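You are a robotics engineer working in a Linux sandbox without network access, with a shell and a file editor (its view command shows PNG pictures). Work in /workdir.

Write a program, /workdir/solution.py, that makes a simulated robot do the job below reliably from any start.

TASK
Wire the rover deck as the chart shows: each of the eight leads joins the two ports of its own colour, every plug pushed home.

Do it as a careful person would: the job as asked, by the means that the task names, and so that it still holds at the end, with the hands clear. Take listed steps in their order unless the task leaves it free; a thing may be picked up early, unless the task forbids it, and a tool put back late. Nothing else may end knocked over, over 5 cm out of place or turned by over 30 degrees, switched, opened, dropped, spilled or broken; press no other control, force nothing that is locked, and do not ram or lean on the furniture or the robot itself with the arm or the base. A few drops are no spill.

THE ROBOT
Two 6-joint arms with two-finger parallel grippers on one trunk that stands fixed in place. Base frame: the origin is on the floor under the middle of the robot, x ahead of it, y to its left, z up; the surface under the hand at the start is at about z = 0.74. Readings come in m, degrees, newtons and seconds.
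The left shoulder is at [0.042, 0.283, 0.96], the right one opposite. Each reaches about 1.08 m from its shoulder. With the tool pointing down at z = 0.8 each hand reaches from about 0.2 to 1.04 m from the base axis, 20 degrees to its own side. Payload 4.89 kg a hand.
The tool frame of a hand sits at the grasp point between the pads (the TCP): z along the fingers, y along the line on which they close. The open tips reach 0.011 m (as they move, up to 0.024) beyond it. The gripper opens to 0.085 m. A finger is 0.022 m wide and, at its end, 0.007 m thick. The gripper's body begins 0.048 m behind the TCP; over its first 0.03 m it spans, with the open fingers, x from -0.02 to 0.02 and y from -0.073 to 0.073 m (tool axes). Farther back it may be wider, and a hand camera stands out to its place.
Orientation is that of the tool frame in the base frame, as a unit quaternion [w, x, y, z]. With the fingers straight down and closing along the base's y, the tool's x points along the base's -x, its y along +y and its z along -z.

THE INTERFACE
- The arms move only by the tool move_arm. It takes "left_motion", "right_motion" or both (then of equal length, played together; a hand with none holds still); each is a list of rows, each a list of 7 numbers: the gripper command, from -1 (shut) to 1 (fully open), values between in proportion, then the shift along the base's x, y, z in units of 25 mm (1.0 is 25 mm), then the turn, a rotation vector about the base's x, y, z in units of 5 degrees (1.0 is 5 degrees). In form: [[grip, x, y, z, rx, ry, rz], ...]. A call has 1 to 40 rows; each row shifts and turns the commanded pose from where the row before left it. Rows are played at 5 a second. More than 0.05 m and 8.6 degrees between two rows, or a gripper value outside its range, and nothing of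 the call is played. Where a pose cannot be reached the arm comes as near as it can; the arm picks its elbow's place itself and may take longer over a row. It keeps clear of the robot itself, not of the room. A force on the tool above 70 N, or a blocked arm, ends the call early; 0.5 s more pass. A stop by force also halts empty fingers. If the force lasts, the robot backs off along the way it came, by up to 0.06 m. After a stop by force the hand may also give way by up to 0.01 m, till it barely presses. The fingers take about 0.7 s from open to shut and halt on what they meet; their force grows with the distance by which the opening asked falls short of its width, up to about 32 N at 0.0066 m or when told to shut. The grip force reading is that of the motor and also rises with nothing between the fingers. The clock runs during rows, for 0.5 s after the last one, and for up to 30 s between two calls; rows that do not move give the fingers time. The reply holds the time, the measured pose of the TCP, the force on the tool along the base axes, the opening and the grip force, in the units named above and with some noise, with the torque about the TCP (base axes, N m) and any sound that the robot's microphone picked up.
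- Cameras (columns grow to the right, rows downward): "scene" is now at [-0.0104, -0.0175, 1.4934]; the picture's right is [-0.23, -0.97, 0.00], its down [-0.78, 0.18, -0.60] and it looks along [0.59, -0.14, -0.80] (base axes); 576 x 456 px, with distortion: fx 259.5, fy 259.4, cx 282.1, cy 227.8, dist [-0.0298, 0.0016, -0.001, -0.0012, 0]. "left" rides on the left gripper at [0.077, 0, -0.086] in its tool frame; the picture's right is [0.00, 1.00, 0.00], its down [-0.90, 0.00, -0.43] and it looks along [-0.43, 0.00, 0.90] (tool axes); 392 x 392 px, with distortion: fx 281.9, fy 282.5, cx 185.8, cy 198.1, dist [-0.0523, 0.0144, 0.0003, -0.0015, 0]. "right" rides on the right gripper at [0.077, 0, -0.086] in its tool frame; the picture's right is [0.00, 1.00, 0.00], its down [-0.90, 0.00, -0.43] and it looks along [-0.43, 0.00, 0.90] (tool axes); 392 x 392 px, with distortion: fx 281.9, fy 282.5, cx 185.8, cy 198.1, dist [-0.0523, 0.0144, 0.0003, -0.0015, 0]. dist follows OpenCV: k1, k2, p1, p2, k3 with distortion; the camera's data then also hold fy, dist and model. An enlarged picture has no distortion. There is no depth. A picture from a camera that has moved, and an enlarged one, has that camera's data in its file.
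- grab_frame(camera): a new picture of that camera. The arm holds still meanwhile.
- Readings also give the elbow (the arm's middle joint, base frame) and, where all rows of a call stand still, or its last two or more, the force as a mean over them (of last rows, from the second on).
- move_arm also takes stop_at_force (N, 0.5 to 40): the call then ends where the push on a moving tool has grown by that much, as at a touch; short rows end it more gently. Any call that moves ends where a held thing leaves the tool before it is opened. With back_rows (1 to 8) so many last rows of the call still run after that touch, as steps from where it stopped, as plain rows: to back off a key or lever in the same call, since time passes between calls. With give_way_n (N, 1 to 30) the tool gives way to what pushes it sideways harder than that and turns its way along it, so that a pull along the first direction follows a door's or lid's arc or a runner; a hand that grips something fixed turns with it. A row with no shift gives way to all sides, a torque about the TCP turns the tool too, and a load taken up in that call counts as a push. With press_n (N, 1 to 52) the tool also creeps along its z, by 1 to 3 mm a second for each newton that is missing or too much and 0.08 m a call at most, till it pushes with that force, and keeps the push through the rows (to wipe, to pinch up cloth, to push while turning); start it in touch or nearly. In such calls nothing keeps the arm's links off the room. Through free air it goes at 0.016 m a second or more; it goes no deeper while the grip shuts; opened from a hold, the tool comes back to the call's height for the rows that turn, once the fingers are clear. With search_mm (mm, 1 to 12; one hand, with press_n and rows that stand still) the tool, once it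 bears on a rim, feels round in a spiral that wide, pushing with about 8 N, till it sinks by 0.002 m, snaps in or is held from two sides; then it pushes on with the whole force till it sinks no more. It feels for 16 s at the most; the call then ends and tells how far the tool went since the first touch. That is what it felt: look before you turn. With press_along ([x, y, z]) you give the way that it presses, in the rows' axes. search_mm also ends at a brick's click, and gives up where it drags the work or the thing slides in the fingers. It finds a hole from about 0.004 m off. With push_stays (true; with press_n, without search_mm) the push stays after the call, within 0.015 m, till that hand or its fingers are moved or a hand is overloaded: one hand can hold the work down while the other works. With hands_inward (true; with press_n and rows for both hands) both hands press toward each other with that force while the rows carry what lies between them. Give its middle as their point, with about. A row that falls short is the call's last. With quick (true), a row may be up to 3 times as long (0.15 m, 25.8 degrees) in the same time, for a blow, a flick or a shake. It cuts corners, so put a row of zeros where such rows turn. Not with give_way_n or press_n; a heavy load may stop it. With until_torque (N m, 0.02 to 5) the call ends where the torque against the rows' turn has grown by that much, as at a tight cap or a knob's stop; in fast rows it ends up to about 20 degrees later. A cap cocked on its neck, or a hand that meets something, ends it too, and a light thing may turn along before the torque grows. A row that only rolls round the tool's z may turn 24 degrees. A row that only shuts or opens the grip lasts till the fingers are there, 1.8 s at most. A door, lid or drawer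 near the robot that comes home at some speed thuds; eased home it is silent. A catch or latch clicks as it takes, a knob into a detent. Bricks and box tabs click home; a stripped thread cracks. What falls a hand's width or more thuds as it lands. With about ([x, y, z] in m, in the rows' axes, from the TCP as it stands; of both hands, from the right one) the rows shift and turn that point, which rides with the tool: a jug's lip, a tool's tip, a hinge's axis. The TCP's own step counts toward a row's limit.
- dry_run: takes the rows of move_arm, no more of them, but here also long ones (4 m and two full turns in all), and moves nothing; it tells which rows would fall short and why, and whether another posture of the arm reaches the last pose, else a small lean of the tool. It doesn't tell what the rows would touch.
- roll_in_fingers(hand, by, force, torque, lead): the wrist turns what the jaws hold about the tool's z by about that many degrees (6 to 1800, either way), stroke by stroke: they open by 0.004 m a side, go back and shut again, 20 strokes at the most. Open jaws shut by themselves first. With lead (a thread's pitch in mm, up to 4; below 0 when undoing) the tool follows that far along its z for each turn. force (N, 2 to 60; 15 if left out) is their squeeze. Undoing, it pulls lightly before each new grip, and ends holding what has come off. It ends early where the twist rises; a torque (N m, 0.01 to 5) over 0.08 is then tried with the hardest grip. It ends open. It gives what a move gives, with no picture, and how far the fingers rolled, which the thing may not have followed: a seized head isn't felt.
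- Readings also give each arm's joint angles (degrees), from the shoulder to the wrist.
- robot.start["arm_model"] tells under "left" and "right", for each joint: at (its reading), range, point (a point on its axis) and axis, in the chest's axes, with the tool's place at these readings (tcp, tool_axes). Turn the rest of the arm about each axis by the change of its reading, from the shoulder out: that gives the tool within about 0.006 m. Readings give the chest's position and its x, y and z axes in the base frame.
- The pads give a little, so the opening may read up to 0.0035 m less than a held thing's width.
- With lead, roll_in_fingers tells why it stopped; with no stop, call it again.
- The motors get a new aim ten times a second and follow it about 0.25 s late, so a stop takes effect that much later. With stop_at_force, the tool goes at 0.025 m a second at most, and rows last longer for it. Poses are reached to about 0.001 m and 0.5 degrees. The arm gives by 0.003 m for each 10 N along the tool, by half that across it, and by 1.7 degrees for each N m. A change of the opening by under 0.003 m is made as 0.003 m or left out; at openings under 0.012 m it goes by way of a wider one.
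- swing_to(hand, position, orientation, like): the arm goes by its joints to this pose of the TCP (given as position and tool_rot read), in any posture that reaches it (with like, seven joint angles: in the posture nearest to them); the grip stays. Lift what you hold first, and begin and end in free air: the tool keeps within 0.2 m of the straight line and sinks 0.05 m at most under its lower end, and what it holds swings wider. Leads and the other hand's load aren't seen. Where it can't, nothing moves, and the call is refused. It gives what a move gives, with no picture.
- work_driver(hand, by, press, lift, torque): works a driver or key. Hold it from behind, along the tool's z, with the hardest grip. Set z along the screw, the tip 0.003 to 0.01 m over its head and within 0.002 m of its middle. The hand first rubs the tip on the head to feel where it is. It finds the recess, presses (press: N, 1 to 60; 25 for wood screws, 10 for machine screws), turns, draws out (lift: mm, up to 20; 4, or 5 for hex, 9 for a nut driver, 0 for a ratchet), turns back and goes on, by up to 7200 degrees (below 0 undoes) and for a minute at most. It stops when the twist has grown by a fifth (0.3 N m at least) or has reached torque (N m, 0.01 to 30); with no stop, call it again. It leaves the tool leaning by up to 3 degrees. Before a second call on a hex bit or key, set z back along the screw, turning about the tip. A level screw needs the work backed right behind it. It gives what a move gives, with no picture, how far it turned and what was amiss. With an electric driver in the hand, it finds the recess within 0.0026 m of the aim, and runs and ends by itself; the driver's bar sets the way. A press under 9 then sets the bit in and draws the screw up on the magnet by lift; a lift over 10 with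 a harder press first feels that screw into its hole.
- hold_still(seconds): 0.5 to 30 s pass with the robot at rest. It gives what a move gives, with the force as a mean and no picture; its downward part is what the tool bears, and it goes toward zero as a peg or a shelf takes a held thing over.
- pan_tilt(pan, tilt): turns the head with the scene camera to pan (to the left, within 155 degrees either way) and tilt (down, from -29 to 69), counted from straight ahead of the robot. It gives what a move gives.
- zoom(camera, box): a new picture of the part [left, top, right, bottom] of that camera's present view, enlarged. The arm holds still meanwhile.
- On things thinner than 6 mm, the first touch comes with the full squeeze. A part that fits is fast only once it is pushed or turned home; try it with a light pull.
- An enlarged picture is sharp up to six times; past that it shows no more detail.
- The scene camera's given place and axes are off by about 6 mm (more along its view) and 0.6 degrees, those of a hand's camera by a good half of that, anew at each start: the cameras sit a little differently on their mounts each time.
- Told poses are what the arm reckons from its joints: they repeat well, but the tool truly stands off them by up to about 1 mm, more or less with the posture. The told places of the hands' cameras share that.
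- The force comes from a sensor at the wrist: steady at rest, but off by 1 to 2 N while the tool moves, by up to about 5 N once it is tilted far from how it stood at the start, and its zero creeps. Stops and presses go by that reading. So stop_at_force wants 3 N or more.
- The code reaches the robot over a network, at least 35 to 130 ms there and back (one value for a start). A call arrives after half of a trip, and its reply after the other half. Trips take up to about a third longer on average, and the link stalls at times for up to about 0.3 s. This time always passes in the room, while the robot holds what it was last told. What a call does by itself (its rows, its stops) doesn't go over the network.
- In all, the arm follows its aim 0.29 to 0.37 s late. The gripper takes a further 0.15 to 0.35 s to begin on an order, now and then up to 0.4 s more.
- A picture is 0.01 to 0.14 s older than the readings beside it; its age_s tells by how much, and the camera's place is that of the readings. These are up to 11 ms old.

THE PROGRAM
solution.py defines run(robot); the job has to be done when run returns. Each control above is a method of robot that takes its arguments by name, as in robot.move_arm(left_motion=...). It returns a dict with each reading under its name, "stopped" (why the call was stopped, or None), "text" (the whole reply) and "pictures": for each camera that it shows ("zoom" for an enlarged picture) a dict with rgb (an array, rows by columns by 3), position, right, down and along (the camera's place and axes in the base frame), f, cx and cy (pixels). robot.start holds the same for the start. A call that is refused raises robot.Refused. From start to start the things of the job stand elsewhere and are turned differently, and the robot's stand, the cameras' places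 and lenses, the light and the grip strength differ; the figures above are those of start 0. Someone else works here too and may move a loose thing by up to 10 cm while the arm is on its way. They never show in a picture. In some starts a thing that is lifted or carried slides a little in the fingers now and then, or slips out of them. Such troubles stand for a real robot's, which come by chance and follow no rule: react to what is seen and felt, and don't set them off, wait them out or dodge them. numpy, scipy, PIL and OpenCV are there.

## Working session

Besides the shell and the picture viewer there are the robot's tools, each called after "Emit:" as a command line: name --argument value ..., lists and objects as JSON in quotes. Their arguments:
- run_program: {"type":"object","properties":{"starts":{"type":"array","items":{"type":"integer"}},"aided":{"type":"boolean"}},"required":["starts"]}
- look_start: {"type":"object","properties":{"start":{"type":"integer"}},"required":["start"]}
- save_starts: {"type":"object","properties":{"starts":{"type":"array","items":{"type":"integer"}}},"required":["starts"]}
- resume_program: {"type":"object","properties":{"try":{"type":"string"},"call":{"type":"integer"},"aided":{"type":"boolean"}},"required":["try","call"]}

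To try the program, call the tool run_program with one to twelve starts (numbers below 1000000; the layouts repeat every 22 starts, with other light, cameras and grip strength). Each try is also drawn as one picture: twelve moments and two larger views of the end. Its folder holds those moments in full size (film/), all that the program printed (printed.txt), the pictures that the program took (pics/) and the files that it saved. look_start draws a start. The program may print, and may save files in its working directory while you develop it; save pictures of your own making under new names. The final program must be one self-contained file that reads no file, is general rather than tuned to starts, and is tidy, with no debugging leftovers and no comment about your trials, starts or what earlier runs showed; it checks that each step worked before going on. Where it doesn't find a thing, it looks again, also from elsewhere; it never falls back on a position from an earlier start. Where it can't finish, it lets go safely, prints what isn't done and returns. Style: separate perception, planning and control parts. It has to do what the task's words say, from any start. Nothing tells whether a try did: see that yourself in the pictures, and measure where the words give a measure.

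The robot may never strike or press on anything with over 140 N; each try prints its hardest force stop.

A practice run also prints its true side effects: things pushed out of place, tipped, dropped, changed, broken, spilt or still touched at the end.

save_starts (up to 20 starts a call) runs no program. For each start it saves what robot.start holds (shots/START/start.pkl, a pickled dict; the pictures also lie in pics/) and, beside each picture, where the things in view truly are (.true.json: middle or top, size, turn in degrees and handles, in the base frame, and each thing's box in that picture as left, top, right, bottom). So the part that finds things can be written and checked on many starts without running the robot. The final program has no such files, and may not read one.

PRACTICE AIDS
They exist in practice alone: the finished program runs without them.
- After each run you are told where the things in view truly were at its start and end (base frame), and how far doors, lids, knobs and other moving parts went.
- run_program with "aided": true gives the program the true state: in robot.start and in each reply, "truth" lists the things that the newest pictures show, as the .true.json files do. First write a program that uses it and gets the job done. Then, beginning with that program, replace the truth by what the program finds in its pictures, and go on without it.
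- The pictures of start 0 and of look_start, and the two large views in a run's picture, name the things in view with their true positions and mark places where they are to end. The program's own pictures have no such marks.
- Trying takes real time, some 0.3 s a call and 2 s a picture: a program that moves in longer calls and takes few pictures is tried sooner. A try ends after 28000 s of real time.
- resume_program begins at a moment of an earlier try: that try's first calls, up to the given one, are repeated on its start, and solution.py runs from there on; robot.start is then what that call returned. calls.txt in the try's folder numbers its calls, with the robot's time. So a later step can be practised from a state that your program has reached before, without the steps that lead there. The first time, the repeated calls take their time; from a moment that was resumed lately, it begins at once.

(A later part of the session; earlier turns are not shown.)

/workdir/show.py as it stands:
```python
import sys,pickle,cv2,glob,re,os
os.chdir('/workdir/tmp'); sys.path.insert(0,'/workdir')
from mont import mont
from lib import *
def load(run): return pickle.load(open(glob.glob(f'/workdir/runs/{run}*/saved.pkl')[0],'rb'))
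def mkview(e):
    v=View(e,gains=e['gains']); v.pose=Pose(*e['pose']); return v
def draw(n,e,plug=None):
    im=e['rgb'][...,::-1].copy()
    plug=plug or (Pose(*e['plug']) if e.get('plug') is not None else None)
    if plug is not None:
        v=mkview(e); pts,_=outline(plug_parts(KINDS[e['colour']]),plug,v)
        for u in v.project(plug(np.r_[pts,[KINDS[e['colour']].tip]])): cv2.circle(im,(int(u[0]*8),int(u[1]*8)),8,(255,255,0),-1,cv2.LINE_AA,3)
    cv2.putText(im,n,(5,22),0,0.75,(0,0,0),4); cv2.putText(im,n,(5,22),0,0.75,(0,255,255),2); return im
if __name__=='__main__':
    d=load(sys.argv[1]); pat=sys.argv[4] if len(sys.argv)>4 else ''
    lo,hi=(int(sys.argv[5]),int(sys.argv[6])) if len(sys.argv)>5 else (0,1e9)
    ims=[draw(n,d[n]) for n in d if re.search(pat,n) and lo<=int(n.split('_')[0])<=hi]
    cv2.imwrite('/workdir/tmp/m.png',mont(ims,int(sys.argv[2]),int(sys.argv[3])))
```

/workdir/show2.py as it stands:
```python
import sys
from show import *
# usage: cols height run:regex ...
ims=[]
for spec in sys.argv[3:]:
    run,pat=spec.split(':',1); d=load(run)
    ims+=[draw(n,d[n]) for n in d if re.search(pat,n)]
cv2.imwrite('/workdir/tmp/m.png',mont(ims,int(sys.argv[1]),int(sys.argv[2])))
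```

Emit:
run_program --starts '[30,2,4,1]' --aided true

```text
start 30: the program crashed; ended at 1414 s after 625 calls; force stops 0; side effects: none; picture: runs/012_start30/film.png
truly, at the start (base frame, m): red lead middle [0.416, 0.423, 0.743]; red plug middle [0.293, 0.426, 0.746], turned -90.0 degrees; red plug middle [0.54, 0.425, 0.746], turned -90.0 degrees; orange lead middle [0.434, 0.361, 0.743]; orange plug middle [0.311, 0.366, 0.746], turned -91.0 degrees; orange plug middle [0.558, 0.36, 0.746], turned -91.0 degrees; yellow lead middle [0.445, 0.324, 0.743]; yellow plug middle [0.321, 0.326, 0.746], turned -90.0 degrees; yellow plug middle [0.569, 0.325, 0.746], turned -90.0 degrees; green lead middle [0.447, 0.287, 0.743]; green plug middle [0.323, 0.294, 0.746], turned -92.0 degrees; green plug middle [0.57, 0.286, 0.746], turned -92.0 degrees; blue lead middle [0.445, -0.119, 0.743]; blue plug middle [0.321, -0.12, 0.746], turned -91.0 degrees; blue plug middle [0.569, -0.123, 0.746], turned -91.0 degrees; white lead middle [0.552, -0.16, 0.743]
truly, at the end (base frame, m): red lead middle [0.416, 0.423, 0.743]; red plug middle [0.54, 0.425, 0.746], turned -90.0 degrees; orange lead middle [0.434, 0.361, 0.743]; orange plug middle [0.311, 0.366, 0.746], turned -91.0 degrees; orange plug middle [0.558, 0.36, 0.746], turned -91.0 degrees; yellow lead middle [0.49, 0.107, 0.874]; yellow plug middle [0.479, 0.134, 0.808], turned 0.0 degrees; yellow plug middle [0.48, 0.061, 0.81], turned 92.0 degrees; green lead middle [0.447, 0.287, 0.743]; green plug middle [0.323, 0.294, 0.746], turned -92.0 degrees; green plug middle [0.57, 0.286, 0.746], turned -92.0 degrees; blue lead middle [0.386, -0.086, 0.815]; blue plug middle [0.37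, -0.016, 0.816], turned -135.0 degrees; purple lead middle [0.537, 0.046, 0.829]; purple plug middle [0.513, 0.017, 0.778], turned -167.0 degrees; purple plug middle [0.559, 0.014, 0.807], turned -91.0 degrees
open: [('white', 0), ('white', 1), ('blue', 1), ('orange', 0), ('orange', 1), ('red', 0), ('red', 1), ('green', 0), ('green', 1)]
Traceback (most recent call last):
  File "solution.py", line 1526, in run
    job.work()
    ~~~~~~~~^^
  File "solution.py", line 1519, in work
    self.wire(colour)
    ~~~~~~~~~^^^^^^^^
  File "solution.py", line 1502, in wire
    self.use("left" if PORTS[colour][0][1] > 0 else "right")
    ~~~~~~~~^^^^^^^^^^^^^^^^^^^^^^^^^^^^^^^^^^^^^^^^^^^^^^^^
  File "solution.py", line 1187, in use
    self.park(self.arm)
    ~~~~~~~~~^^^^^^^^^^
  File "solution.py", line 1143, in park
    arm.travel(Pose(np.array([0.4, 0.52 * OUTWARD[arm.side], 1.08]), DOWN))
    ~~~~~~~~~~^^^^^^^^^^^^^^^^^^^^^^^^^^^^^^^^^^^^^^^^^^^^^^^^^^^^^^^^^^^^^
  File "solution.py", line 1076, in travel
    self.go(*[pose.shifted(lift * Z) for pose, lift in zip(ends, lifts) if lift > 0.01],
    ~~~~~~~^^^^^^^^^^^^^^^^^^^^^^^^^^^^^^^^^^^^^^^^^^^^^^^^^^^^^^^^^^^^^^^^^^^^^^^^^^^^^
  File "solution.py", line 1070, in go
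    raise Trouble(f"the {self.side} hand did not arrive: {stopped or 'out of reach'}")
<run_path>.Trouble: the right hand did not arrive: out of reach

start 2: the program crashed; ended at 1067 s after 542 calls; force stops 4, the hardest at 434 N; side effects: wd yellow lead is still touched; pressed on wd right motor with the arm or base; picture: runs/012_start2/film.png
truly, at the start (base frame, m): red lead middle [0.625, 0.321, 0.743]; red plug middle [0.502, 0.311, 0.746], turned -84.0 degrees; red plug middle [0.748, 0.337, 0.746], turned -84.0 degrees; orange lead middle [0.765, 0.251, 0.743]; orange plug middle [0.642, 0.252, 0.746], turned -89.0 degrees; orange plug middle [0.889, 0.253, 0.746], turned -90.0 degrees; yellow lead middle [0.673, 0.271, 0.743]; yellow plug middle [0.551, 0.246, 0.746], turned -74.0 degrees; yellow plug middle [0.795, 0.291, 0.746], turned -81.0 degrees; green lead middle [0.691, 0.213, 0.743]; green plug middle [0.57, 0.191, 0.746], turned -79.0 degrees; green plug middle [0.812, 0.24, 0.746], turned -79.0 degrees; blue lead middle [0.639, -0.231, 0.743]; blue plug middle [0.516, -0.238, 0.746], turned -83.0 degrees; blue plug middle [0.762, -0.243, 0.746], turned -98.0 degrees; white lead middle [0.732, -0.231, 0.743]
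truly, at the end (base frame, m): red lead middle [0.625, 0.321, 0.743]; red plug middle [0.502, 0.311, 0.746], turned -84.0 degrees; red plug middle [0.748, 0.337, 0.746], turned -84.0 degrees; orange lead middle [0.765, 0.25, 0.743]; orange plug middle [0.642, 0.251, 0.746], turned -90.0 degrees; orange plug middle [0.889, 0.253, 0.746], turned -90.0 degrees; yellow lead middle [0.742, -0.03, 0.833]; yellow plug middle [0.817, 0.009, 0.757], turned -28.0 degrees; yellow plug middle [0.68, -0.039, 0.812], turned 110.0 degrees; green lead middle [0.691, 0.214, 0.743]; green plug middle [0.569, 0.191, 0.746], turned -79.0 degrees; green plug middle [0.812, 0.24, 0.746], turned -79.0 degrees; blue lead middle [0.618, -0.183, 0.78]; blue plug middle [0.583, -0.297, 0.749], turned 161.0 degrees; purple lead middle [0.844, -0.187, 0.784]; purple plug middle [0.795, -0.114, 0.781], turned 112.0 degrees
open: [('white', 1), ('blue', 1), ('orange', 0), ('orange', 1), ('red', 0), ('red', 1), ('green', 0), ('green', 1)]
Traceback (most recent call last):
  File "solution.py", line 1526, in run
    job.work()
    ~~~~~~~~^^
  File "solution.py", line 1519, in work
    self.wire(colour)
    ~~~~~~~~~^^^^^^^^
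  File "solution.py", line 1502, in wire
    self.use("left" if PORTS[colour][0][1] > 0 else "right")
    ~~~~~~~~^^^^^^^^^^^^^^^^^^^^^^^^^^^^^^^^^^^^^^^^^^^^^^^^
  File "solution.py", line 1187, in use
    self.park(self.arm)
    ~~~~~~~~~^^^^^^^^^^
  File "solution.py", line 1143, in park
    arm.travel(Pose(np.array([0.4, 0.52 * OUTWARD[arm.side], 1.08]), DOWN))
    ~~~~~~~~~~^^^^^^^^^^^^^^^^^^^^^^^^^^^^^^^^^^^^^^^^^^^^^^^^^^^^^^^^^^^^^
  File "solution.py", line 1076, in travel
    self.go(*[pose.shifted(lift * Z) for pose, lift in zip(ends, lifts) if lift > 0.01],
    ~~~~~~~^^^^^^^^^^^^^^^^^^^^^^^^^^^^^^^^^^^^^^^^^^^^^^^^^^^^^^^^^^^^^^^^^^^^^^^^^^^^^
  File "solution.py", line 1070, in go
    raise Trouble(f"the {self.side} hand did not arrive: {stopped or 'out of reach'}")
<run_path>.Trouble: the right hand did not arrive: stopped in row 1 (right hand): the force on the tool passed its limit at 73 N (the readings are from after the stop); the commanded pose is now the measured one

start 4: the program ran to its end; ended at 1508 s after 771 calls; force stops 0; side effects: none; picture: runs/012_start4/film.png
truly, at the start (base frame, m): red lead middle [0.44, 0.43, 0.743]; red plug middle [0.317, 0.429, 0.746], turned -88.0 degrees; red plug middle [0.564, 0.435, 0.746], turned -88.0 degrees; orange lead middle [0.467, 0.361, 0.743]; orange plug middle [0.343, 0.367, 0.746], turned -91.0 degrees; orange plug middle [0.591, 0.361, 0.746], turned -91.0 degrees; yellow lead middle [0.426, 0.321, 0.743]; yellow plug middle [0.303, 0.321, 0.746], turned -89.0 degrees; yellow plug middle [0.55, 0.325, 0.746], turned -89.0 degrees; green lead middle [0.416, 0.266, 0.743]; green plug middle [0.292, 0.263, 0.746], turned -87.0 degrees; green plug middle [0.539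, 0.274, 0.746], turned -87.0 degrees; blue lead middle [0.531, -0.136, 0.743]; blue plug middle [0.41, -0.109, 0.746], turned -103.0 degrees; blue plug middle [0.651, -0.167, 0.746], turned -103.0 degrees; white lead middle [0.448, -0.186, 0.743]
truly, at the end (base frame, m): red lead middle [0.461, 0.381, 0.757]; red plug middle [0.539, 0.43, 0.747], turned -2.0 degrees; red plug middle [0.386, 0.412, 0.746], turned 172.0 degrees; orange lead middle [0.432, 0.333, 0.755]; orange plug middle [0.381, 0.287, 0.748], turned 40.0 degrees; orange plug middle [0.491, 0.368, 0.748], turned -149.0 degrees; yellow lead middle [0.479, 0.107, 0.876]; yellow plug middle [0.479, 0.134, 0.808], turned 0.0 degrees; yellow plug middle [0.478, 0.061, 0.81], turned 91.0 degrees; green lead middle [0.353, 0.158, 0.849]; green plug middle [0.37, 0.166, 0.816], turned -30.0 degrees; green plug middle [0.363, 0.101, 0.808], turned 90.0 degrees; blue lead middle [0.347, -0.007, 0.85]; blue plug middle [0.371, -0.016, 0.816], turned -135.0 degrees; blue plug middle [0.363, 0.049, 0.808], turned 0.0 degrees; white lead middle [0.446, 0.054, 0.852]
open: [('orange', 0), ('orange', 1), ('red', 0), ('red', 1)]

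start 1: the program ran to its end; ended at 2973 s after 1328 calls; force stops 3, the hardest at 226 N; side effects: pressed on bench sw with the arm or base; picture: runs/012_start1/film.png
truly, at the start (base frame, m): red lead middle [0.739, 0.339, 0.745]; red plug middle [0.624, 0.383, 0.746], turned -108.0 degrees; red plug middle [0.856, 0.297, 0.746], turned -111.0 degrees; orange lead middle [0.643, 0.354, 0.743]; orange plug middle [0.521, 0.37, 0.746], turned -96.0 degrees; orange plug middle [0.767, 0.353, 0.746], turned -89.0 degrees; yellow lead middle [0.63, 0.299, 0.743]; yellow plug middle [0.509, 0.325, 0.746], turned -101.0 degrees; yellow plug middle [0.752, 0.278, 0.746], turned -101.0 degrees; green lead middle [0.642, 0.24, 0.743]; green plug middle [0.519, 0.254, 0.746], turned -95.0 degrees; green plug middle [0.766, 0.232, 0.746], turned -95.0 degrees; blue lead middle [0.663, -0.171, 0.743]; blue plug middle [0.54, -0.181, 0.746], turned -86.0 degrees; blue plug middle [0.787, -0.165, 0.746], turned -86.0 degrees; white lead middle [0.653, -0.228, 0.743]
truly, at the end (base frame, m): red lead middle [0.721, 0.206, 0.8]; red plug middle [0.68, 0.165, 0.808], turned -87.0 degrees; red plug middle [0.699, 0.265, 0.751], turned 45.0 degrees; orange lead middle [0.667, 0.18, 0.802]; orange plug middle [0.679, 0.125, 0.808], turned -89.0 degrees; orange plug middle [0.711, 0.245, 0.75], turned -39.0 degrees; yellow lead middle [0.704, 0.151, 0.822]; yellow plug middle [0.679, 0.085, 0.808], turned 2.0 degrees; yellow plug middle [0.665, 0.212, 0.755], turned -91.0 degrees; green lead middle [0.609, 0.161, 0.832]; green plug middle [0.571, 0.116, 0.819], turned -57.0 degrees; green plug middle [0.581, 0.214, 0.758], turned -127.0 degrees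; blue lead middle [0.688, -0.211, 0.754]; blue plug middle [0.577, -0.221, 0.753], turned -93.0 degrees; blue plug middle [0.807, -0.227, 0.746], turned -108.0 degrees; white lead middle [0.57, -0.075, 0.815]
open: [('yellow', 1), ('purple', 0), ('purple', 1), ('pink', 1), ('white', 1), ('blue', 0), ('blue', 1), ('orange', 1), ('red', 1), ('green', 1)]
```

```bash
cd /workdir; cat > lg.sh <<'EOF'
#!/bin/sh
# usage: lg.sh run from to [m]
f=$(ls -d /workdir/runs/$1)/log.txt
awk -v a=${2:-0} -v b=${3:-99999} '{n=substr($1,2)+0; if(n>=a&&n<=b)print}' $f | grep -v "spot\|fit_deck$( [ -z "$4" ] && echo '\| mv \|approach')" | sed 's/  */ /g; s/\[ /[/g' | cut -c1-${W:-130}
EOF
chmod +x lg.sh; ./lg.sh 012_start4 0 470
```

```text
[8] deck [378. 80. 740.] 0.67
[15] ==== PLUG yellow [0, 1] 15.9
[23] located yellow [-67.6 246.5 6.2] yaw -179 pitch 2 roll -1 1.0
[23] grasp 3.611 ('c(-2.7,24.7) a50 r0', 24, [1.0, 40.0, 0.0])
[27] insertion 2.436 cable 90 lean -90
[29] truth [([109, 190, 237], 31), ([108, 239, 65], 3)]
[31] truth [([109, 70, 96], 31), ([97, 242, 10], 78)]
[33] gap1 [0.52 -1.6 1.21] 5 snap
[35] ==== PLUG yellow [1] 60.0
[43] located yellow [85.6 238. 9.2] yaw 108 pitch 19 roll -2 0.971
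[43] grasp 1.031 ('c(-1.4,22.3) a45 r0', 24, [-73.0, 26.0, -2.0])
[50] measured c(-1.4,22.3) a45 r0 -> c(-0.8,21.5) a39 r0 [0.63 0.21]
[50] insertion 1.116 cable 90 lean -180
[53] gap1 [0.11 -0.55 0.54] 3 snap
[62] ==== PLUG purple [0, 1] 111.5
[70] located purple [57.8 -281.4 4.4] yaw 161 pitch 3 roll -21 0.97
[70] grasp inf None
[74] located purple [291.9 -362.8 4.2] yaw -19 pitch -1 roll 3 1.0
[74] grasp 7.22 ('c(-4.7,25.6) a45 r0', 25, [161.0, 45.0, 0.0])
[77] TROUBLE purple the fingers met something above the plug
[77] ==== PLUG purple [0, 1] 137.5
[85] located purple [57.7 -281.5 3.9] yaw 161 pitch 3 roll -2 0.975
[85] grasp 2.085 ('c(-4.7,25.6) a45 r0', 29, [-19.0, 45.0, 0.0])
[89] insertion 4.191 cable 270 lean -180
[91] truth []
[93] truth []
[95] gap1 [-1.68 -0.19 1.23] 4 snap
[97] ==== PLUG purple [1] 183.1
[105] located purple [150. -248.9 8.2] yaw -97 pitch 24 roll -4 1.0
[105] grasp 3.354 ('c(-2.9,21.6) a35 r0', 29, [80.0, 31.0, -4.0])
[112] measured c(-2.9,21.6) a35 r0 -> c(-2.1,22.1) a41 r0 [0.49 0.23]
[112] insertion 16.903 cable -157 lean -180
[115] gap1 [0.16 -1.39 1.28] 3 snap
[117] ==== PLUG pink [0, 1] 224.8
[125] located pink [-52. -335.6 4.5] yaw 167 pitch 3 roll -3 0.981
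[125] grasp 7.983 ('c(-3.6,25.9) a50 r0', 25, [-13.0, 40.0, 0.0])
[129] located pink [189.4 -392.4 4.3] yaw -13 pitch -1 roll 3 1.0
[129] grasp 18.027 ('c(-4.7,25.6) a45 r0', 25, [167.0, 45.0, 0.0])
[133] insertion 4.153 cable 270 lean -180
[135] truth []
[137] truth []
[139] gap1 [-2.41 -0.44 4.36] 8 
[140] gap2 [-2.39 -0.5 2.31] 
[145] measured c(-3.6,25.9) a50 r0 -> c(-4.0,25.6) a53 r0 [0.47 0.39]
[145] insertion 4.147 cable 270 lean -180
[147] truth []
[149] truth []
[151] gap1 [-1.81 0. 0.8 ] 5 snap
[153] ==== PLUG pink [1] 309.1
[161] located pink [134. -246.2 6.6] yaw -111 pitch 14 roll 0 1.0
[161] grasp 7.331 ('c(-1.4,22.3) a45 r0', 29, [69.0, 31.0, 0.0])
[168] measured c(-1.4,22.3) a45 r0 -> c(-0.4,21.7) a48 r0 [0.53 0.29]
[168] insertion 21.154 cable -175 lean -180
[171] gap1 [-2.15 -0.68 1.12] 6 snap
[173] ==== PLUG white [0, 1] 349.0
[181] located white [11.8 -443.2 11.7] yaw 72 pitch 70 roll 19 0.552
[185] located white [198. -278. 5.4] yaw -5 pitch 4 roll -4 0.788
[185] grasp 1.84 ('c(-3.7,24.5) a45 r0', 24, [176.0, 45.0, 0.0])
[189] insertion 4.862 cable 230 lean 105
[192] truth [([-68, -147, 234], 33)]
[194] truth [([-63, -201, 14], 59), ([31, -33, 95], 33)]
[196] gap1 [-0.51 1.85 4.34] 4 
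[197] gap2 [-0.52 1.86 4.36] 
[202] measured c(-3.7,24.5) a45 r0 -> c(-3.7,24.5) a45 r0 [0.15 0.15]
[202] insertion 4.862 cable 230 lean 105
[204] truth [([-69, -148, 235], 34)]
[206] truth [([-67, -195, 14], 59), ([31, -31, 95], 34)]
[208] gap1 [-0.32 1.84 1.61] 4 snap
[210] ==== PLUG white [1] 437.6
[218] located white [-42.7 -195.9 16.9] yaw -113 pitch 43 roll -10 0.927
[218] grasp 1.805 ('c(-3.7,24.5) a45 r0', 20, [60.0, 1.0, -7.0])
[225] measured c(-3.7,24.5) a45 r0 -> c(-2.9,25.1) a54 r0 [0.09 0.24]
[228] measured c(-3.7,24.5) a45 r0 -> c(-2.9,25.1) a51 r0 [0.25 0.31]
[228] insertion 10.0 cable 160 lean -180
[231] gap1 [-0.14 -0.31 5.18] 2 
[232] gap2 [-0.41 -0.38 1. ] snap
[234] ==== PLUG blue [0, 1] 481.1
[242] located blue [38.2 -183.2 4.3] yaw 168 pitch 2 roll 2 0.931
[242] grasp inf None
[246] located blue None 0.0
[250] located blue None 0.0
[254] located blue None 0.0
[254] slide [34.2 -43.08 0. ]
[265] located blue [39.4 -189.6 4.9] yaw 171 pitch 0 roll 0 1.0
[265] grasp inf None
[265] slide [36.56 -41.09 0. ]
[276] located blue [40.6 -195.4 5. ] yaw 175 pitch 0 roll -0 1.0
[276] grasp inf None
[276] slide [39.12 -38.66 0. ]
[287] located blue [42.9 -202.5 4.7] yaw 174 pitch -0 roll 0 1.0
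[287] grasp 10.829 ('c(-6.0,26.9) a45 r15', 19, [9.0, 43.0, 21.0])
[291] insertion 3.464 cable 270 lean 135
[293] truth [([-1, -190, 245], 33), ([15, -244, 75], 6)]
[295] truth [([0, -98, 104], 33), ([11, -226, 14], 55)]
[297] gap1 [-1.26 1.2 5.1 ] 7 
[298] gap2 [-1.53 1.78 4.52] 
[303] measured c(-6.0,26.9) a45 r15 -> c(-4.6,26.6) a45 r15 [0.37 0.43]
[303] insertion 3.46 cable 270 lean 135
[305] truth [([0, -192, 245], 34), ([4, -233, 71], 3)]
[307] truth [([0, -99, 105], 33), ([19, -217, 10], 81)]
[309] gap1 [-0.82 1.14 0.82] 5 snap
[311] ==== PLUG blue [1] 624.6
[319] located blue [-9.3 -255.2 6.9] yaw -108 pitch -3 roll -2 0.971
[319] grasp 4.187 ('c(-1.7,24.7) a55 r0', 24, [73.0, 35.0, 0.0])
[323] insertion 2.598 cable -84 lean 120
[325] TROUBLE blue the right hand did not arrive: out of reach
[328] ==== PLUG blue [1] 660.4
[336] located blue [-16.5 -213.6 8.9] yaw -50 pitch 21 roll -1 0.993
[336] grasp 8.652 ('c(-2.7,24.7) a50 r-15', 22, [119.0, 17.0, -16.0])
[343] measured c(-2.7,24.7) a50 r-15 -> c(-1.3,24.5) a59 r-15 [0.46 0.3 ]
[343] insertion 2.729 cable -84 lean 120
[344] TROUBLE blue the right hand did not arrive: out of reach
[347] ==== PLUG blue [1] 701.6
[355] located blue [-3.6 -221.2 13.3] yaw -30 pitch 39 roll -14 0.984
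[355] grasp 1.324 ('c(-4.7,24.1) a40 r0', 24, [140.0, 10.0, -11.0])
[362] measured c(-4.7,24.1) a40 r0 -> c(-3.3,23.9) a46 r0 [0.45 0.36]
[362] insertion 2.346 cable -84 lean 120
[365] gap1 [-0.54 2.35 4.53] 5 
[366] gap2 [-0.54 2.45 4.53] 
[371] measured c(-3.3,23.9) a46 r0 -> c(-3.0,25.2) a46 r0 [0.65 0.33]
[371] insertion 2.348 cable -84 lean 120
[374] gap1 [-1.59 1.96 4.68] 5 
[375] gap2 [-1.59 1.96 4.68] 
[380] measured c(-3.0,25.2) a46 r0 -> c(-3.6,26.1) a43 r0 [0.64 0.31]
[380] insertion 1.252 cable -84 lean -180
[383] gap1 [0.17 0.49 0.28] 4 snap
[386] ==== PLUG orange [0, 1] 102.2
[394] located orange [-26.7 291.9 6. ] yaw 179 pitch 2 roll -1 1.0
[394] grasp 1.717 ('c(-3.7,24.5) a45 r0', 24, [-1.0, 45.0, 0.0])
[398] insertion 4.029 cable 90 lean -180
[400] truth [([155, 190, 237], 34), ([165, 239, 70], 1)]
[401] TROUBLE orange the left hand did not arrive: out of reach
[404] ==== PLUG orange [0, 1] 836.2
[412] located orange [3.9 234.8 13.4] yaw 162 pitch 35 roll 9 0.993
[412] grasp 0.874 ('c(-1.4,22.3) a45 r0', 24, [-11.0, 9.0, 7.0])
[419] measured c(-1.4,22.3) a45 r0 -> c(-1.3,24.8) a48 r0 [0.54 0.34]
[419] insertion 4.027 cable 90 lean -180
[421] truth [([152, 189, 238], 35), ([172, 225, 69], 7)]
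[422] TROUBLE orange the left hand did not arrive: out of reach
[425] ==== PLUG orange [0, 1] 879.6
[433] located orange [-4.2 218.8 5.5] yaw 127 pitch 3 roll -2 0.972
[433] grasp 12.923 ('c(1.0,19.2) a90 r0', 24, [-53.0, 0.0, 0.0])
[437] located orange [176.3 275.3 6.3] yaw -18 pitch -0 roll -0 1.0
[437] grasp 1.717 ('c(-3.7,24.5) a45 r0', 24, [162.0, 45.0, 0.0])
[441] insertion 4.029 cable 90 lean -180
[443] truth [([167, 233, 86], 40), ([154, 189, 237], 35)]
[444] TROUBLE orange the left hand did not arrive: out of reach
[447] ==== PLUG orange [0, 1] 926.8
[455] located orange [140.8 283.7 5.7] yaw -81 pitch -34 roll -4 0.984
[455] grasp inf None
[459] located orange [140.7 283.9 6.8] yaw -82 pitch -35 roll -5 0.984
[459] grasp inf None
[459] TROUBLE orange no plug of the lead can be taken
[459] ==== PLUG orange [0, 1] 938.7
[467] located orange [1.9 224.8 12.7] yaw 130 pitch 39 roll 28 0.955
[467] grasp 3.419 ('c(-4.7,24.1) a40 r-90', 17, [-93.0, -7.0, -44.0])
```

```bash
cd /workdir && W=210; export W; ./lg.sh 012_start4 138 140 m; ./lg.sh 012_start4 195 197 m;  ./lg.sh 012_start4 231 232 m; ./lg.sh 012_start4 296 298 m; ./lg.sh 012_start4 323 325 m; ./lg.sh 012_start4 344 344 m; ./lg.sh 012_start4 364 366 m;  ./lg.sh 012_start4 399 401 m; sed -n '325p;401p' runs/012_start4/calls.txt | cut -c1-300
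```

```text
[138] mv r 264.9 25 [457.7 -61.2 836.8] [0. -50. -0.] F [2.8 2.8 -1. ] w 16.8 
[139] mv r 273.5 2 [453.4 -61.4 823.9] [-2. -58. 2.] F [2.7 3.2 0.3] w 16.8 pps [[-0.0039, -0.0004, -0.0064]] row 2 (right hand): it sank and bears again, or is held from two sides
[139] gap1 [-2.41 -0.44 4.36] 8 
[140] mv r 275.9 11 [453.3 -61.5 821.6] [-2. -58. 2.] F [4.6 3. -0.8] w 17.2 s row 9 (right hand): FORCE
[140] gap2 [-2.39 -0.5 2.31] 
[195] mv r 399.9 17 [399.7 68.1 840.2] [-74. -45. -0.] F [2.8 1.4 -1. ] w 12.0 
[196] mv r 404.5 2 [398.7 70.6 824.5] [-75. -49. 1.] F [4.1 0.7 0. ] w 12.0 pps [[-0.0011, 0.0024, -0.0077]] row 2 (right hand): it sank and bears again, or is held from two sides
[196] gap1 [-0.51 1.85 4.34] 4 
[197] mv r 406.4 11 [398.7 70.7 824.4] [-75. -49. 1.] F [4.3 -0.7 0.6] w 12.0 s row 7 (right hand): FORCE
[197] gap2 [-0.52 1.86 4.36] 
[231] mv r 474.9 2 [457.2 20.5 826.9] [-0. -53. 1.] F [3.5 2.8 0.1] w 12.0 pps [[-0.0011, -0.0005, -0.0062]] row 2 (right hand): it sank and bears again, or is held from two sides
[231] gap1 [-0.14 -0.31 5.18] 2 
[232] mv r 477.5 11 [456.8 20.4 822.5] [-1. -53. 2.] F [3.9 3. 1.5] w 12.0 s ['snap'] row 11 (right hand): FORCE
[232] gap2 [-0.41 -0.38 1. ] snap
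[296] mv r 586.5 15 [354.7 -1.5 843.6] [-44. -45. -0.] F [3.2 1.9 -1.1] w 12.0 
[297] mv r 592.6 2 [352.4 1.1 831.7] [-45. -52. 0.] F [3.6 1.5 -0.1] w 12.0 pps [[-0.0027, 0.0027, -0.0065]] row 2 (right hand): it sank and bears again, or is held from two sides
[297] gap1 [-1.26 1.2 5.1 ] 7 
[298] mv r 594.6 11 [352. 1.7 830.9] [-45. -53. 0.] F [5.1 2.9 -0.3] w 12.0 s row 7 (right hand): FORCE
[298] gap2 [-1.53 1.78 4.52] 
[323] mv r 643.9 7 [369.2 -105. 885.6] [73. 35. 0.] F [2.2 0.5 -1.5] w 12.0 
[323] insertion 2.598 cable -84 lean 120
[324] mv r 649.9 26 [351.6 65.4 878.8] [-58. -52. -1.] F [3.7 1.4 -2.2] w 12.0 
[325] mv r 650.7 7 [351.6 65.3 878.7] [-58. -52. -0.] F [3.6 1.4 -2.2] w 12.0 
[325] TROUBLE blue the right hand did not arrive: out of reach
[344] mv r 692.1 27 [344.4 62.2 879.6] [-55. -50. -0.] F [3.6 1.7 -1.8] w 12.0 
[344] TROUBLE blue the right hand did not arrive: out of reach
[364] mv r 735.6 7 [353.7 65.3 835.3] [-60. -46. 0.] F [3.1 2. -0.9] w 12.0 
[365] mv r 741.8 2 [353.1 68.5 823.9] [-59. -51. -1.] F [4.9 1.1 0.1] w 12.0 pps [[-0.0011, 0.0025, -0.0059]] row 2 (right hand): it sank and bears again, or is held from two sides
[365] gap1 [-0.54 2.35 4.53] 5 
[366] mv r 744.7 11 [353.1 68.6 823.9] [-59. -51. -1.] F [4.3 0.8 2.6] w 12.0 s 
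[366] gap2 [-0.54 2.45 4.53] 
[399] mv l 822.8 24 [501.3 271.2 982.7] [41. -52. -53.] F [2.6 0.3 1.2] w 12.0 
[400] truth [([155, 190, 237], 34), ([165, 239, 70], 1)]
[401] mv l 826.0 17 [475.4 237.7 901.9] [41. -52. -53.] F [3.2 0.3 1. ] w 12.0 
[401] TROUBLE orange the left hand did not arrive: out of reach
325 650.7 s move_arm
401 826.0 s move_arm
```

```bash
cd /workdir && grep -h "passed its limit\|blocked" runs/012_start[12]/log.txt | sed 's/  */ /g' | cut -c1-200; ./lg.sh 012_start2 0 330 | grep -v truth
```

```text
[1250] mv l 2785.9 19 [579.4 97. 825. ] [ 49. -78. -13.] F [-28.4 22.2 29. ] w 46.0 row 2 (left hand): the force on the tool passed its limit at 175 N (the readings are from after the stop)
[1250] TROUBLE green the left hand did not arrive: stopped in row 2 (left hand): the force on the tool passed its limit at 175 N (the readings are from after the stop); the commanded pose is now the m
[1251] mv l 2787.7 20 [620.4 99.4 898.3] [ 48. -76. -8.] F [ 68.9 -25.4 -7. ] w 71.8 row 4 (left hand): the force on the tool passed its limit at 170 N (the readings are from after the stop)
[1251] TROUBLE green the left hand did not arrive: stopped in row 4 (left hand): the force on the tool passed its limit at 170 N (the readings are from after the stop); the commanded pose is now the m
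[1252] mv l 2788.6 17 [682.9 113.7 965. ] [ 89. -61. -41.] F [90.1 9.2 23.4] w 59.3 row 1 (left hand): the force on the tool passed its limit at 226 N (the readings are from after the stop)
[1252] TROUBLE green the left hand did not arrive: stopped in row 1 (left hand): the force on the tool passed its limit at 226 N (the readings are from after the stop); the commanded pose is now the m
[537] mv r 1059.7 20 [564.8 -90.6 821.6] [-44. -79. 1.] F [12.1 -3.4 5.2] w 20.8 ['pop'] row 2 (right hand): the force on the tool passed its limit at 176 N (the readings are from after the stop)
[537] TROUBLE blue the right hand did not arrive: stopped in row 2 (right hand): the force on the tool passed its limit at 176 N (the readings are from after the stop); the commanded pose is now the m
[538] mv r 1061.6 20 [ 631.7 -105.2 896.7] [-62. -63. 21.] F [ 6.8 -6.4 5.1] w 84.4 row 3 (right hand): the arm was blocked (arm near the robot's body)
[538] TROUBLE blue the right hand did not arrive: stopped in row 3 (right hand): the arm was blocked (arm near the robot's body); the commanded pose is now the measured one
[539] mv r 1063.8 18 [678.7 -99.5 852. ] [-99. -63. 46.] F [ 77.3 -15.4 26.4] w 74.8 row 1 (right hand): the force on the tool passed its limit at 434 N (the readings are from after the stop)
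[539] TROUBLE blue the right hand did not arrive: stopped in row 1 (right hand): the force on the tool passed its limit at 434 N (the readings are from after the stop); the commanded pose is now the m
[540] mv r 1065.1 25 [ 699. -102.4 848.4] [-116. -53. 62.] F [ 51.3 -0.6 -26.7] w 80.0 row 1 (right hand): the force on the tool passed its limit at 89 N (the readings are from after the stop)
[540] TROUBLE blue the right hand did not arrive: stopped in row 1 (right hand): the force on the tool passed its limit at 89 N (the readings are from after the stop); the commanded pose is now the me
[541] mv r 1066.4 28 [ 752.3 -122. 903.7] [-140. -37. 81.] F [56.7 0.4 9.2] w 83.2 ['pop, pop, pop, pop'] row 2 (right hand): the arm was blocked (forearm on something outside)
[541] TROUBLE blue the right hand did not arrive: stopped in row 2 (right hand): the arm was blocked (forearm on something outside); the commanded pose is now the measured one
[542] mv r 1067.1 31 [ 752.6 -121.4 890.2] [-141. -37. 80.] F [ 3.2 -1.5 -7.3] w 85.3 ['thud, thud'] row 1 (right hand): the force on the tool passed its limit at 73 N (the readings are from after the
[8] deck [562. -28. 740.] 0.627
[15] ==== PLUG yellow [0, 1] 17.4
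[23] located yellow [-20.4 271. 4.8] yaw -163 pitch 2 roll -1 1.0
[23] grasp 1.835 ('c(-3.7,24.5) a45 r0', 24, [16.0, 45.0, 0.0])
[27] insertion 2.201 cable 90 lean -90
[33] gap1 [-0.02 -1.64 1.14] 4 snap
[35] ==== PLUG yellow [1] 61.4
[36] TROUBLE yellow the left hand did not arrive: out of reach
[36] ==== PLUG yellow [1] 62.9
[37] TROUBLE yellow the left hand did not arrive: out of reach
[37] ==== PLUG yellow [1] 63.8
[38] TROUBLE yellow the left hand did not arrive: out of reach
[38] ==== PLUG yellow [1] 64.6
[39] TROUBLE yellow the left hand did not arrive: out of reach
[39] ==== PLUG yellow [1] 65.5
[47] located yellow [116.3 221.2 13.3] yaw 40 pitch 39 roll -56 0.97
[47] grasp 1.311 ('c(-3.7,24.5) a45 r90', 24, [-117.0, 0.0, 25.0])
[54] measured c(-3.7,24.5) a45 r90 -> c(-4.9,23.7) a48 r90 [0.4 0.54]
[54] insertion 1.051 cable 90 lean -165
[57] gap1 [-2.16 -1.15 2.25] 7 
[58] gap2 [-2.39 -1.05 1.9 ] 
[63] measured c(-4.9,23.7) a48 r90 -> c(-5.5,24.5) a48 r90 [0.46 0.43]
[63] insertion 1.052 cable 90 lean -165
[66] gap1 [-0.45 -0.42 0.87] 5 snap
[75] ==== PLUG purple [0, 1] 142.4
[83] located purple [-10.1 -293.6 4.2] yaw -180 pitch 3 roll -5 1.0
[83] grasp 2.091 ('c(-4.7,25.6) a45 r0', 29, [0.0, 45.0, 0.0])
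[87] insertion 4.022 cable 270 lean 180
[93] gap1 [-1.47 -0.54 5.68] 5 
[94] gap2 [-0.63 -0.27 3.32] 
[99] measured c(-4.7,25.6) a45 r0 -> c(-4.7,25.6) a45 r0 [0.55 0.43]
[99] insertion 4.022 cable 270 lean 180
[105] gap1 [-1.78 -0.72 5.28] 7 
[106] gap2 [-2.26 -0.88 4.91] 
[111] measured c(-4.7,25.6) a45 r0 -> c(-4.9,26.7) a45 r0 [0.58 0.41]
[111] insertion 4.022 cable 270 lean 180
[117] gap1 [-1.13 0.08 4.97] 6 
[118] gap2 [-1.37 0.18 4.87] 
[123] measured c(-4.9,26.7) a45 r0 -> c(-5.3,26.4) a45 r0 [0.58 0.41]
[123] insertion 4.022 cable 270 lean 180
[129] gap1 [-1.95 -0.82 5.24] 5 
[130] gap2 [-1.9 -0.72 4.81] 
[132] TROUBLE purple the plug does not go in
[135] ==== PLUG purple [0, 1] 320.2
[143] located purple [-4.7 -324.7 19.8] yaw -180 pitch 67 roll 0 1.0
[143] grasp 0.978 ('c(-1.4,22.3) a45 r0', 29, [0.0, -22.0, 0.0])
[150] measured c(-1.4,22.3) a45 r0 -> c(-1.8,22.0) a45 r0 [0.56 0.29]
[150] insertion 4.022 cable 270 lean 180
[156] gap1 [0.98 -0.05 1.12] 0 snap
[158] ==== PLUG purple [1] 371.6
[166] located purple [151.4 -214.9 12.4] yaw -160 pitch 23 roll -72 0.963
[166] grasp -8.894 ('c(-1.4,22.3) a45 r90', 21, [33.0, 20.0, 17.0])
[173] measured c(-1.4,22.3) a45 r90 -> c(-0.8,21.5) a45 r90 [0.6 0.37]
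[173] insertion 5.032 cable -157 lean -90
[176] gap1 [0.02 0.02 1.6 ] 4 snap
[178] ==== PLUG pink [0, 1] 413.7
[186] located pink [55.8 -276.3 4.7] yaw 176 pitch 2 roll -3 0.994
[186] grasp 2.092 ('c(-4.7,25.6) a45 r0', 29, [-4.0, 45.0, 0.0])
[190] insertion 4.011 cable 270 lean 180
[196] gap1 [-0.31 0.39 4.77] 4 
[197] gap2 [0.07 0.23 0.67] snap
[199] ==== PLUG pink [1] 466.3
[207] located pink [132.4 -237.2 13.5] yaw 90 pitch 39 roll 2 0.956
[207] grasp 7.0 ('c(-1.4,22.3) a45 r0', 29, [-89.0, 6.0, 1.0])
[214] measured c(-1.4,22.3) a45 r0 -> c(-4.0,24.1) a51 r0 [0.45 0.36]
[214] insertion 21.324 cable -176 lean 180
[217] gap1 [-0.76 -0.12 5.25] 5 
[218] gap2 [-0.44 0.17 1.11] snap
[220] ==== PLUG white [0, 1] 515.8
[228] located white [40. -185.1 5.7] yaw 171 pitch -2 roll -5 0.779
[228] grasp inf None
[232] located white [-3.2 -124. 44.1] yaw 88 pitch -9 roll -26 0.769
[236] located white [14.6 -443.8 14.7] yaw 78 pitch 69 roll 10 0.534
[240] located white [15.5 -443.8 7.8] yaw 75 pitch 69 roll 17 0.547
[240] slide [36.28 -41.34 0. ]
[251] located white [40.9 -186.1 4.5] yaw 172 pitch 0 roll -1 0.804
[251] grasp inf None
[251] slide [36.78 -40.89 0. ]
[262] located white [43.2 -185.7 5.7] yaw 173 pitch 1 roll -2 0.811
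[262] grasp inf None
[262] slide [37.12 -40.58 0. ]
[273] located white [44.7 -188.5 4.9] yaw 175 pitch 1 roll -1 0.811
[273] grasp inf None
[273] TROUBLE white no plug of the lead can be taken
[273] ==== PLUG white [0, 1] 601.4
[281] located white [44.7 -189.3 6.2] yaw 177 pitch -2 roll -11 0.799
[281] grasp inf None
[285] located white [-4.1 -123.3 57.8] yaw 89 pitch -22 roll -18 0.826
[289] located white [15.6 -443.6 7.3] yaw 70 pitch 74 roll 21 0.576
[293] located white [15.8 -471. 6.1] yaw 70 pitch 73 roll 22 0.588
[293] grasp 30.806 ('c(-8.3,25.3) a35 r-15', 26, [-105.0, -18.0, 2.0])
[293] slide [39.89 -37.87 0. ]
[304] located white [46.9 -189. 5.4] yaw 173 pitch 1 roll -1 0.804
[304] grasp inf None
[304] slide [37.36 -40.37 0. ]
[315] located white [49.4 -187.6 4.8] yaw 172 pitch 1 roll -1 0.804
[315] grasp inf None
[315] slide [36.95 -40.74 0. ]
[326] located white [52.9 -190.6 5.9] yaw 174 pitch -0 roll -0 0.806
[326] grasp inf None
[326] TROUBLE white no plug of the lead can be taken
[326] ==== PLUG white [0, 1] 682.1
```

```bash
cd /workdir && export W=170; ./lg.sh 012_start2 33 41 m; ./lg.sh 012_start2 528 537 m | grep -v truth; echo; ./lg.sh 012_start1 1238 1250 m | grep -v truth
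```

```text
[33] mv l 57.6 2 [679.3 12.8 821.7] [90. -49. -0.] F [1. 2.3 1.9] w 12.0 pps [[-0.0001, -0.0021, -0.0079], 'snap'] row 2 (left hand): it sank and bears again, or is held 
[33] gap1 [-0.02 -1.64 1.14] 4 snap
[34] mv l 59.1 2 [679.3 12.8 821.7] [90. -49. -0.] F [0.9 1.6 0.4] w 19.5 
[35] mv l 61.4 7 [678.5 -38.8 917.6] [90. -49. -0.] F [0.7 1.9 0.3] w 19.5 
[35] ==== PLUG yellow [1] 61.4
[36] mv l 62.9 19 [678.6 -38.7 917.5] [90. -49. -0.] F [0.7 1.9 0.2] w 85.3 
[36] TROUBLE yellow the left hand did not arrive: out of reach
[36] ==== PLUG yellow [1] 62.9
[37] mv l 63.8 19 [677.8 -38. 929.6] [91. -48. -1.] F [0.7 2. 0.5] w 85.3 
[37] TROUBLE yellow the left hand did not arrive: out of reach
[37] ==== PLUG yellow [1] 63.8
[38] mv l 64.6 18 [676.6 -36.6 940.7] [91. -48. -1.] F [0.5 1.9 0. ] w 85.3 
[38] TROUBLE yellow the left hand did not arrive: out of reach
[38] ==== PLUG yellow [1] 64.6
[39] mv l 65.5 18 [675.2 -34.2 956.8] [91. -48. -1.] F [0.6 2.2 0.5] w 85.3 
[39] TROUBLE yellow the left hand did not arrive: out of reach
[39] ==== PLUG yellow [1] 65.5
[40] mv l 69.8 17 [696.8 217. 1002.6] [0. 23. -9.] F [0. -0.8 -0.3] w 85.3 
[528] mv r 1031.1 28 [553.2 -206.9 994.6] [-91. -50. 51.] F [1.2 -3.1 -1.8] w 12.0 
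[530] mv r 1035.9 20 [554.5 -114.8 854.9] [-91. -49. 50.] F [0.8 -3.2 -1.2] w 12.0 
[532] mv r 1041.4 24 [556.2 -103.6 837. ] [-49. -73. 4.] F [1.5 -3. -1.2] w 12.0 
[533] mv r 1053.1 2 [555.2 -102.6 825.1] [-47. -78. 3.] F [1. -3.1 -0.7] w 12.0 pps [[-0.0016, 0.0014, -0.0059]] row 2 (right hand): it sank and bears again, or is held f
[533] gap1 [-0.21 -0.34 4.43] 3 
[534] mv r 1055.2 11 [554.8 -101.9 823.7] [-50. -79. 5.] F [2.7 -3. 1.6] w 12.0 s ['snap'] row 8 (right hand): FORCE
[534] gap2 [-0.59 0.24 3.44] snap
[535] mv r 1057.1 2 [556.6 -102.5 823.8] [-50. -79. 6.] F [9.6 -3.2 -5.9] w 19.1 
[536] mv r 1058.2 6 [545.3 -91.3 826.2] [-44. -77. -0.] F [13.6 -2.3 2.6] w 19.1 
[536] ==== PLUG blue [1] 1058.2
[537] mv r 1059.7 20 [564.8 -90.6 821.6] [-44. -79. 1.] F [12.1 -3.4 5.2] w 20.8 ['pop'] row 2 (right hand): the force on the tool passed its limit at 176 N (the readings
[537] TROUBLE blue the right hand did not arrive: stopped in row 2 (right hand): the force on the tool passed its limit at 176 N (the readings are from after the stop); t
[537] ==== PLUG blue [1] 1059.7

[1238] mv l 2751.6 13 [526.1 252.6 797.2] [-6. 15. -0.] F [-0.4 -0.5 1.3] w 24.3 
[1239] mv l 2753.7 7 [527.9 252.8 766.8] [-6. 15. -0.] F [-0.5 -0.3 1.4] w 24.3 s 
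[1240] mv l 2755.1 2 [527.8 252.7 766.8] [-6. 15. -0.] F [-0.6 -0.2 1.3] w 12.2 
[1241] mv l 2758.3 13 [647.4 274.5 1032. ] [-5. 15. 0.] F [-0.2 -0.2 0.4] w 12.2 
[1241] insertion 6.86 cable 90 lean -135
[1241] approach [[-0.0, 192.0, 245.0], [-0.0, 172.0, 175.0], [-0.0, 132.0, 115.0], [-0.0, 100.0, 105.0]]
[1242] mv l 2764.9 29 [554.5 206.2 995.1] [92. -50. -51.] F [0.6 3. -0.2] w 12.2 
[1244] mv l 2769.7 20 [554.3 114. 854.7] [91. -50. -51.] F [0.5 2.9 0.3] w 12.2 
[1246] mv l 2775.0 23 [556.1 102.5 837. ] [49. -73. -5.] F [0.4 2. 1.3] w 12.2 
[1247] mv l 2781.9 2 [555.4 102.4 824. ] [45. -76. -2.] F [-0.7 2.6 2.7] w 12.2 pps [[-0.0009, -0.0008, -0.0081], 'snap'] row 2 (left hand): it sank and bears again, or i
[1247] gap1 [-0.52 0.28 2.42] 2 snap
[1248] mv l 2783.6 2 [555.4 102.5 824. ] [45. -76. -2.] F [0.2 2.2 2.1] w 20.1 
[1249] mv l 2784.4 6 [554.3 101.5 823.8] [45. -76. -2.] F [0.2 2.7 1.5] w 20.1 
[1249] ==== PLUG green [1] 2784.4
[1250] mv l 2785.9 19 [579.4 97. 825. ] [49. -78. -13.] F [-28.4 22.2 29. ] w 46.0 row 2 (left hand): the force on the tool passed its limit at 175 N (the readings are fr
[1250] TROUBLE green the left hand did not arrive: stopped in row 2 (left hand): the force on the tool passed its limit at 175 N (the readings are from after the stop); t
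[1250] ==== PLUG green [1] 2785.9
```

```bash
cd /workdir && for s in 1 2 30 4; do grep -h TROUBLE runs/012_start$s/log.txt | cut -d' ' -f3- | cut -c1-70 | sort | uniq -c | sort -rn | head -12; echo; done; ls *.py; python3 -c "
import pickle,pprint; s=pickle.load(open('shots/2/start.pkl','rb')); pprint.pprint(s['arm_model']['left'],width=200)"
```

```text
      5 white the right hand did not arrive: out of reach
      4 yellow the held plug does not show
      4 blue the held plug does not show
      3 pink the held plug does not show
      2 red the plug does not go in
      2 red the held plug does not show
      2 purple the plug does not go in
      2 orange the plug does not go in
      2 orange the held plug does not show
      2 blue the right hand did not arrive: out of reach
      1 yellow the plug does not go in
      1 red the plug sits badly in the fingers

      4 yellow the left hand did not arrive: out of reach
      3 white no plug of the lead can be taken
      2 white the fingers did not shut on the plug's body
      2 blue the right hand did not arrive: stopped in row 2 (right hand): the
      2 blue the right hand did not arrive: stopped in row 1 (right hand): the
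      1 purple the plug does not go in
      1 blue the right hand did not arrive: stopped in row 3 (right hand): the

      5 blue the right hand did not arrive: out of reach
      3 white the held plug does not show
      3 purple the plug does not go in
      2 white the fingers did not shut on the plug's body
      1 white the right hand did not arrive: out of reach
      1 pink the plug does not go in

      4 red the fingers did not shut on the plug's body
      4 orange the left hand did not arrive: out of reach
      2 red the left hand did not arrive: out of reach
      2 blue the right hand did not arrive: out of reach
      1 purple the fingers met something above the plug
      1 orange the fingers did not shut on the plug's body
      1 orange no plug of the lead can be taken
      1 green no plug of the lead can be taken

base.py
col.py
ed.py
lib.py
mont.py
show.py
show2.py
solution.py
t_dbg.py
t_deck.py
t_exp.py
t_plan.py
t_top.py
t_x.py
tri.py
{'at': [-7.13, 11.91, 0.0, 88.07, 99.96, 90.01, -7.13],
 'axis': [[0.0, 0.0, -1.0], [-0.1242, 0.9923, 0.0], [0.0, 0.0, 0.0], [-0.1242, 0.9923, 0.0], [0.1242, -0.9923, 0.0], [0.9923, 0.1242, -0.0002], [0.0002, -0.0001, 1.0]],
 'point': [[0.06, 0.42, 0.0], [0.0771, 0.2831, 0.0], [0.0771, 0.2831, 0.0], [0.1479, 0.4239, 0.4159], [0.531, 0.4719, 0.3479], [0.5467, 0.3459, 0.3479], [0.6459, 0.3583, 0.2479]],
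 'range': [[-170.0, 170.0], [-95.0, 112.0], [0.0, 0.0], [2.0, 164.0], [-66.0, 273.0], [-170.0, 170.0], [-175.0, 175.0]],
 'slides': [False, False, False, False, False, False, False],
 'tcp': [0.6459, 0.3583, 0.1059],
 'tool_axes': [[-1.0, -0.0001, 0.0002], [-0.0001, 1.0, 0.0001], [-0.0002, 0.0001, -1.0]]}
```

```bash
cd /workdir && export W=130; grep fit_deck runs/012_start1/log.txt | cut -c1-150; ./lg.sh 012_start1 0 120 | grep -v truth;  python3 show2.py 6 260 '012_start1:^0[4-6].*(mown|mside)' '012_start30:^[23].*(mown|mside)$' ; python3 - <<'EOF'
import cv2
im=cv2.imread('/workdir/tmp/m.png'); print(im.shape); cv2.imwrite('/workdir/tmp/m.png',im[:1040])
EOF
```

```text
[15] fit_deck [12, 5] 0.098 [-2.63 -0.12  7.72] [-0.2  -0.07  0.04] [571.    24.73 740.05] -0.281
[203] fit_deck [15, 16] 0.047 [-2.24  1.14 -0.34] [-0.45  0.15  0.13] [571.64  23.94 740.  ] -0.165
[8] deck [550. 32. 740.] 0.631
[15] ==== PLUG yellow [0, 1] 15.8
[23] located yellow [-62.8 299.3 5.8] yaw 169 pitch 1 roll -1 1.0
[23] grasp 1.835 ('c(-3.7,24.5) a45 r0', 24, [-11.0, 45.0, 0.0])
[27] insertion 2.098 cable 90 lean -90
[33] gap1 [-1.34 -0.32 4.74] 2 
[34] gap2 [-1.2 -0.27 1.27] snap
[36] ==== PLUG yellow [1] 65.8
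[44] located yellow [114.5 231.4 14. ] yaw 46 pitch 40 roll -31 0.97
[44] grasp 2.069 ('c(-3.7,24.5) a45 r90', 20, [-96.0, -10.0, 42.0])
[51] measured c(-3.7,24.5) a45 r90 -> c(-0.9,21.6) a9 r90 [0.55 -0.01]
[54] measured c(-3.7,24.5) a45 r90 -> c(-7.6,31.6) a51 r90 [0.52 0.09]
[57] measured c(-3.7,24.5) a45 r90 -> c(-2.9,25.1) a9 r90 [0.56 0.03]
[57] TROUBLE yellow the held plug does not show
[60] ==== PLUG yellow [1] 104.0
[68] located yellow [109.4 206.2 19.3] yaw 98 pitch 56 roll -7 1.0
[68] grasp 0.865 ('c(-1.4,22.3) a45 r0', 24, [-87.0, -12.0, -4.0])
[75] measured c(-1.4,22.3) a45 r0 -> c(-2.5,17.8) a9 r0 [0.5 0.04]
[78] measured c(-1.4,22.3) a45 r0 -> c(-3.4,28.3) a54 r0 [0.53 0.06]
[81] measured c(-1.4,22.3) a45 r0 -> c(-0.4,24.3) a9 r0 [0.55 0.05]
[81] TROUBLE yellow the held plug does not show
[84] ==== PLUG yellow [1] 138.1
[92] located yellow [112.7 205.4 19.1] yaw 110 pitch 54 roll -17 1.0
[92] grasp 0.88 ('c(-1.4,22.3) a45 r0', 24, [-83.0, -10.0, -10.0])
[99] measured c(-1.4,22.3) a45 r0 -> c(-3.0,26.1) a60 r0 [0.48 0.12]
[99] insertion inf cable 90 lean None
[99] tipping [125. 188.3 37.99]
[106] measured c(-1.0,26.1) a43 r0 -> c(-2.3,14.1) a7 r0 [0.54 0.03]
[109] measured c(-1.0,26.1) a43 r0 -> c(-3.0,27.1) a7 r0 [0.55 0.04]
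[112] measured c(-1.0,26.1) a43 r0 -> c(-0.6,23.9) a7 r0 [0.52 0.06]
[112] TROUBLE yellow the held plug does not show
[115] ==== PLUG yellow [1] 183.8
(1560, 1767, 3)
```

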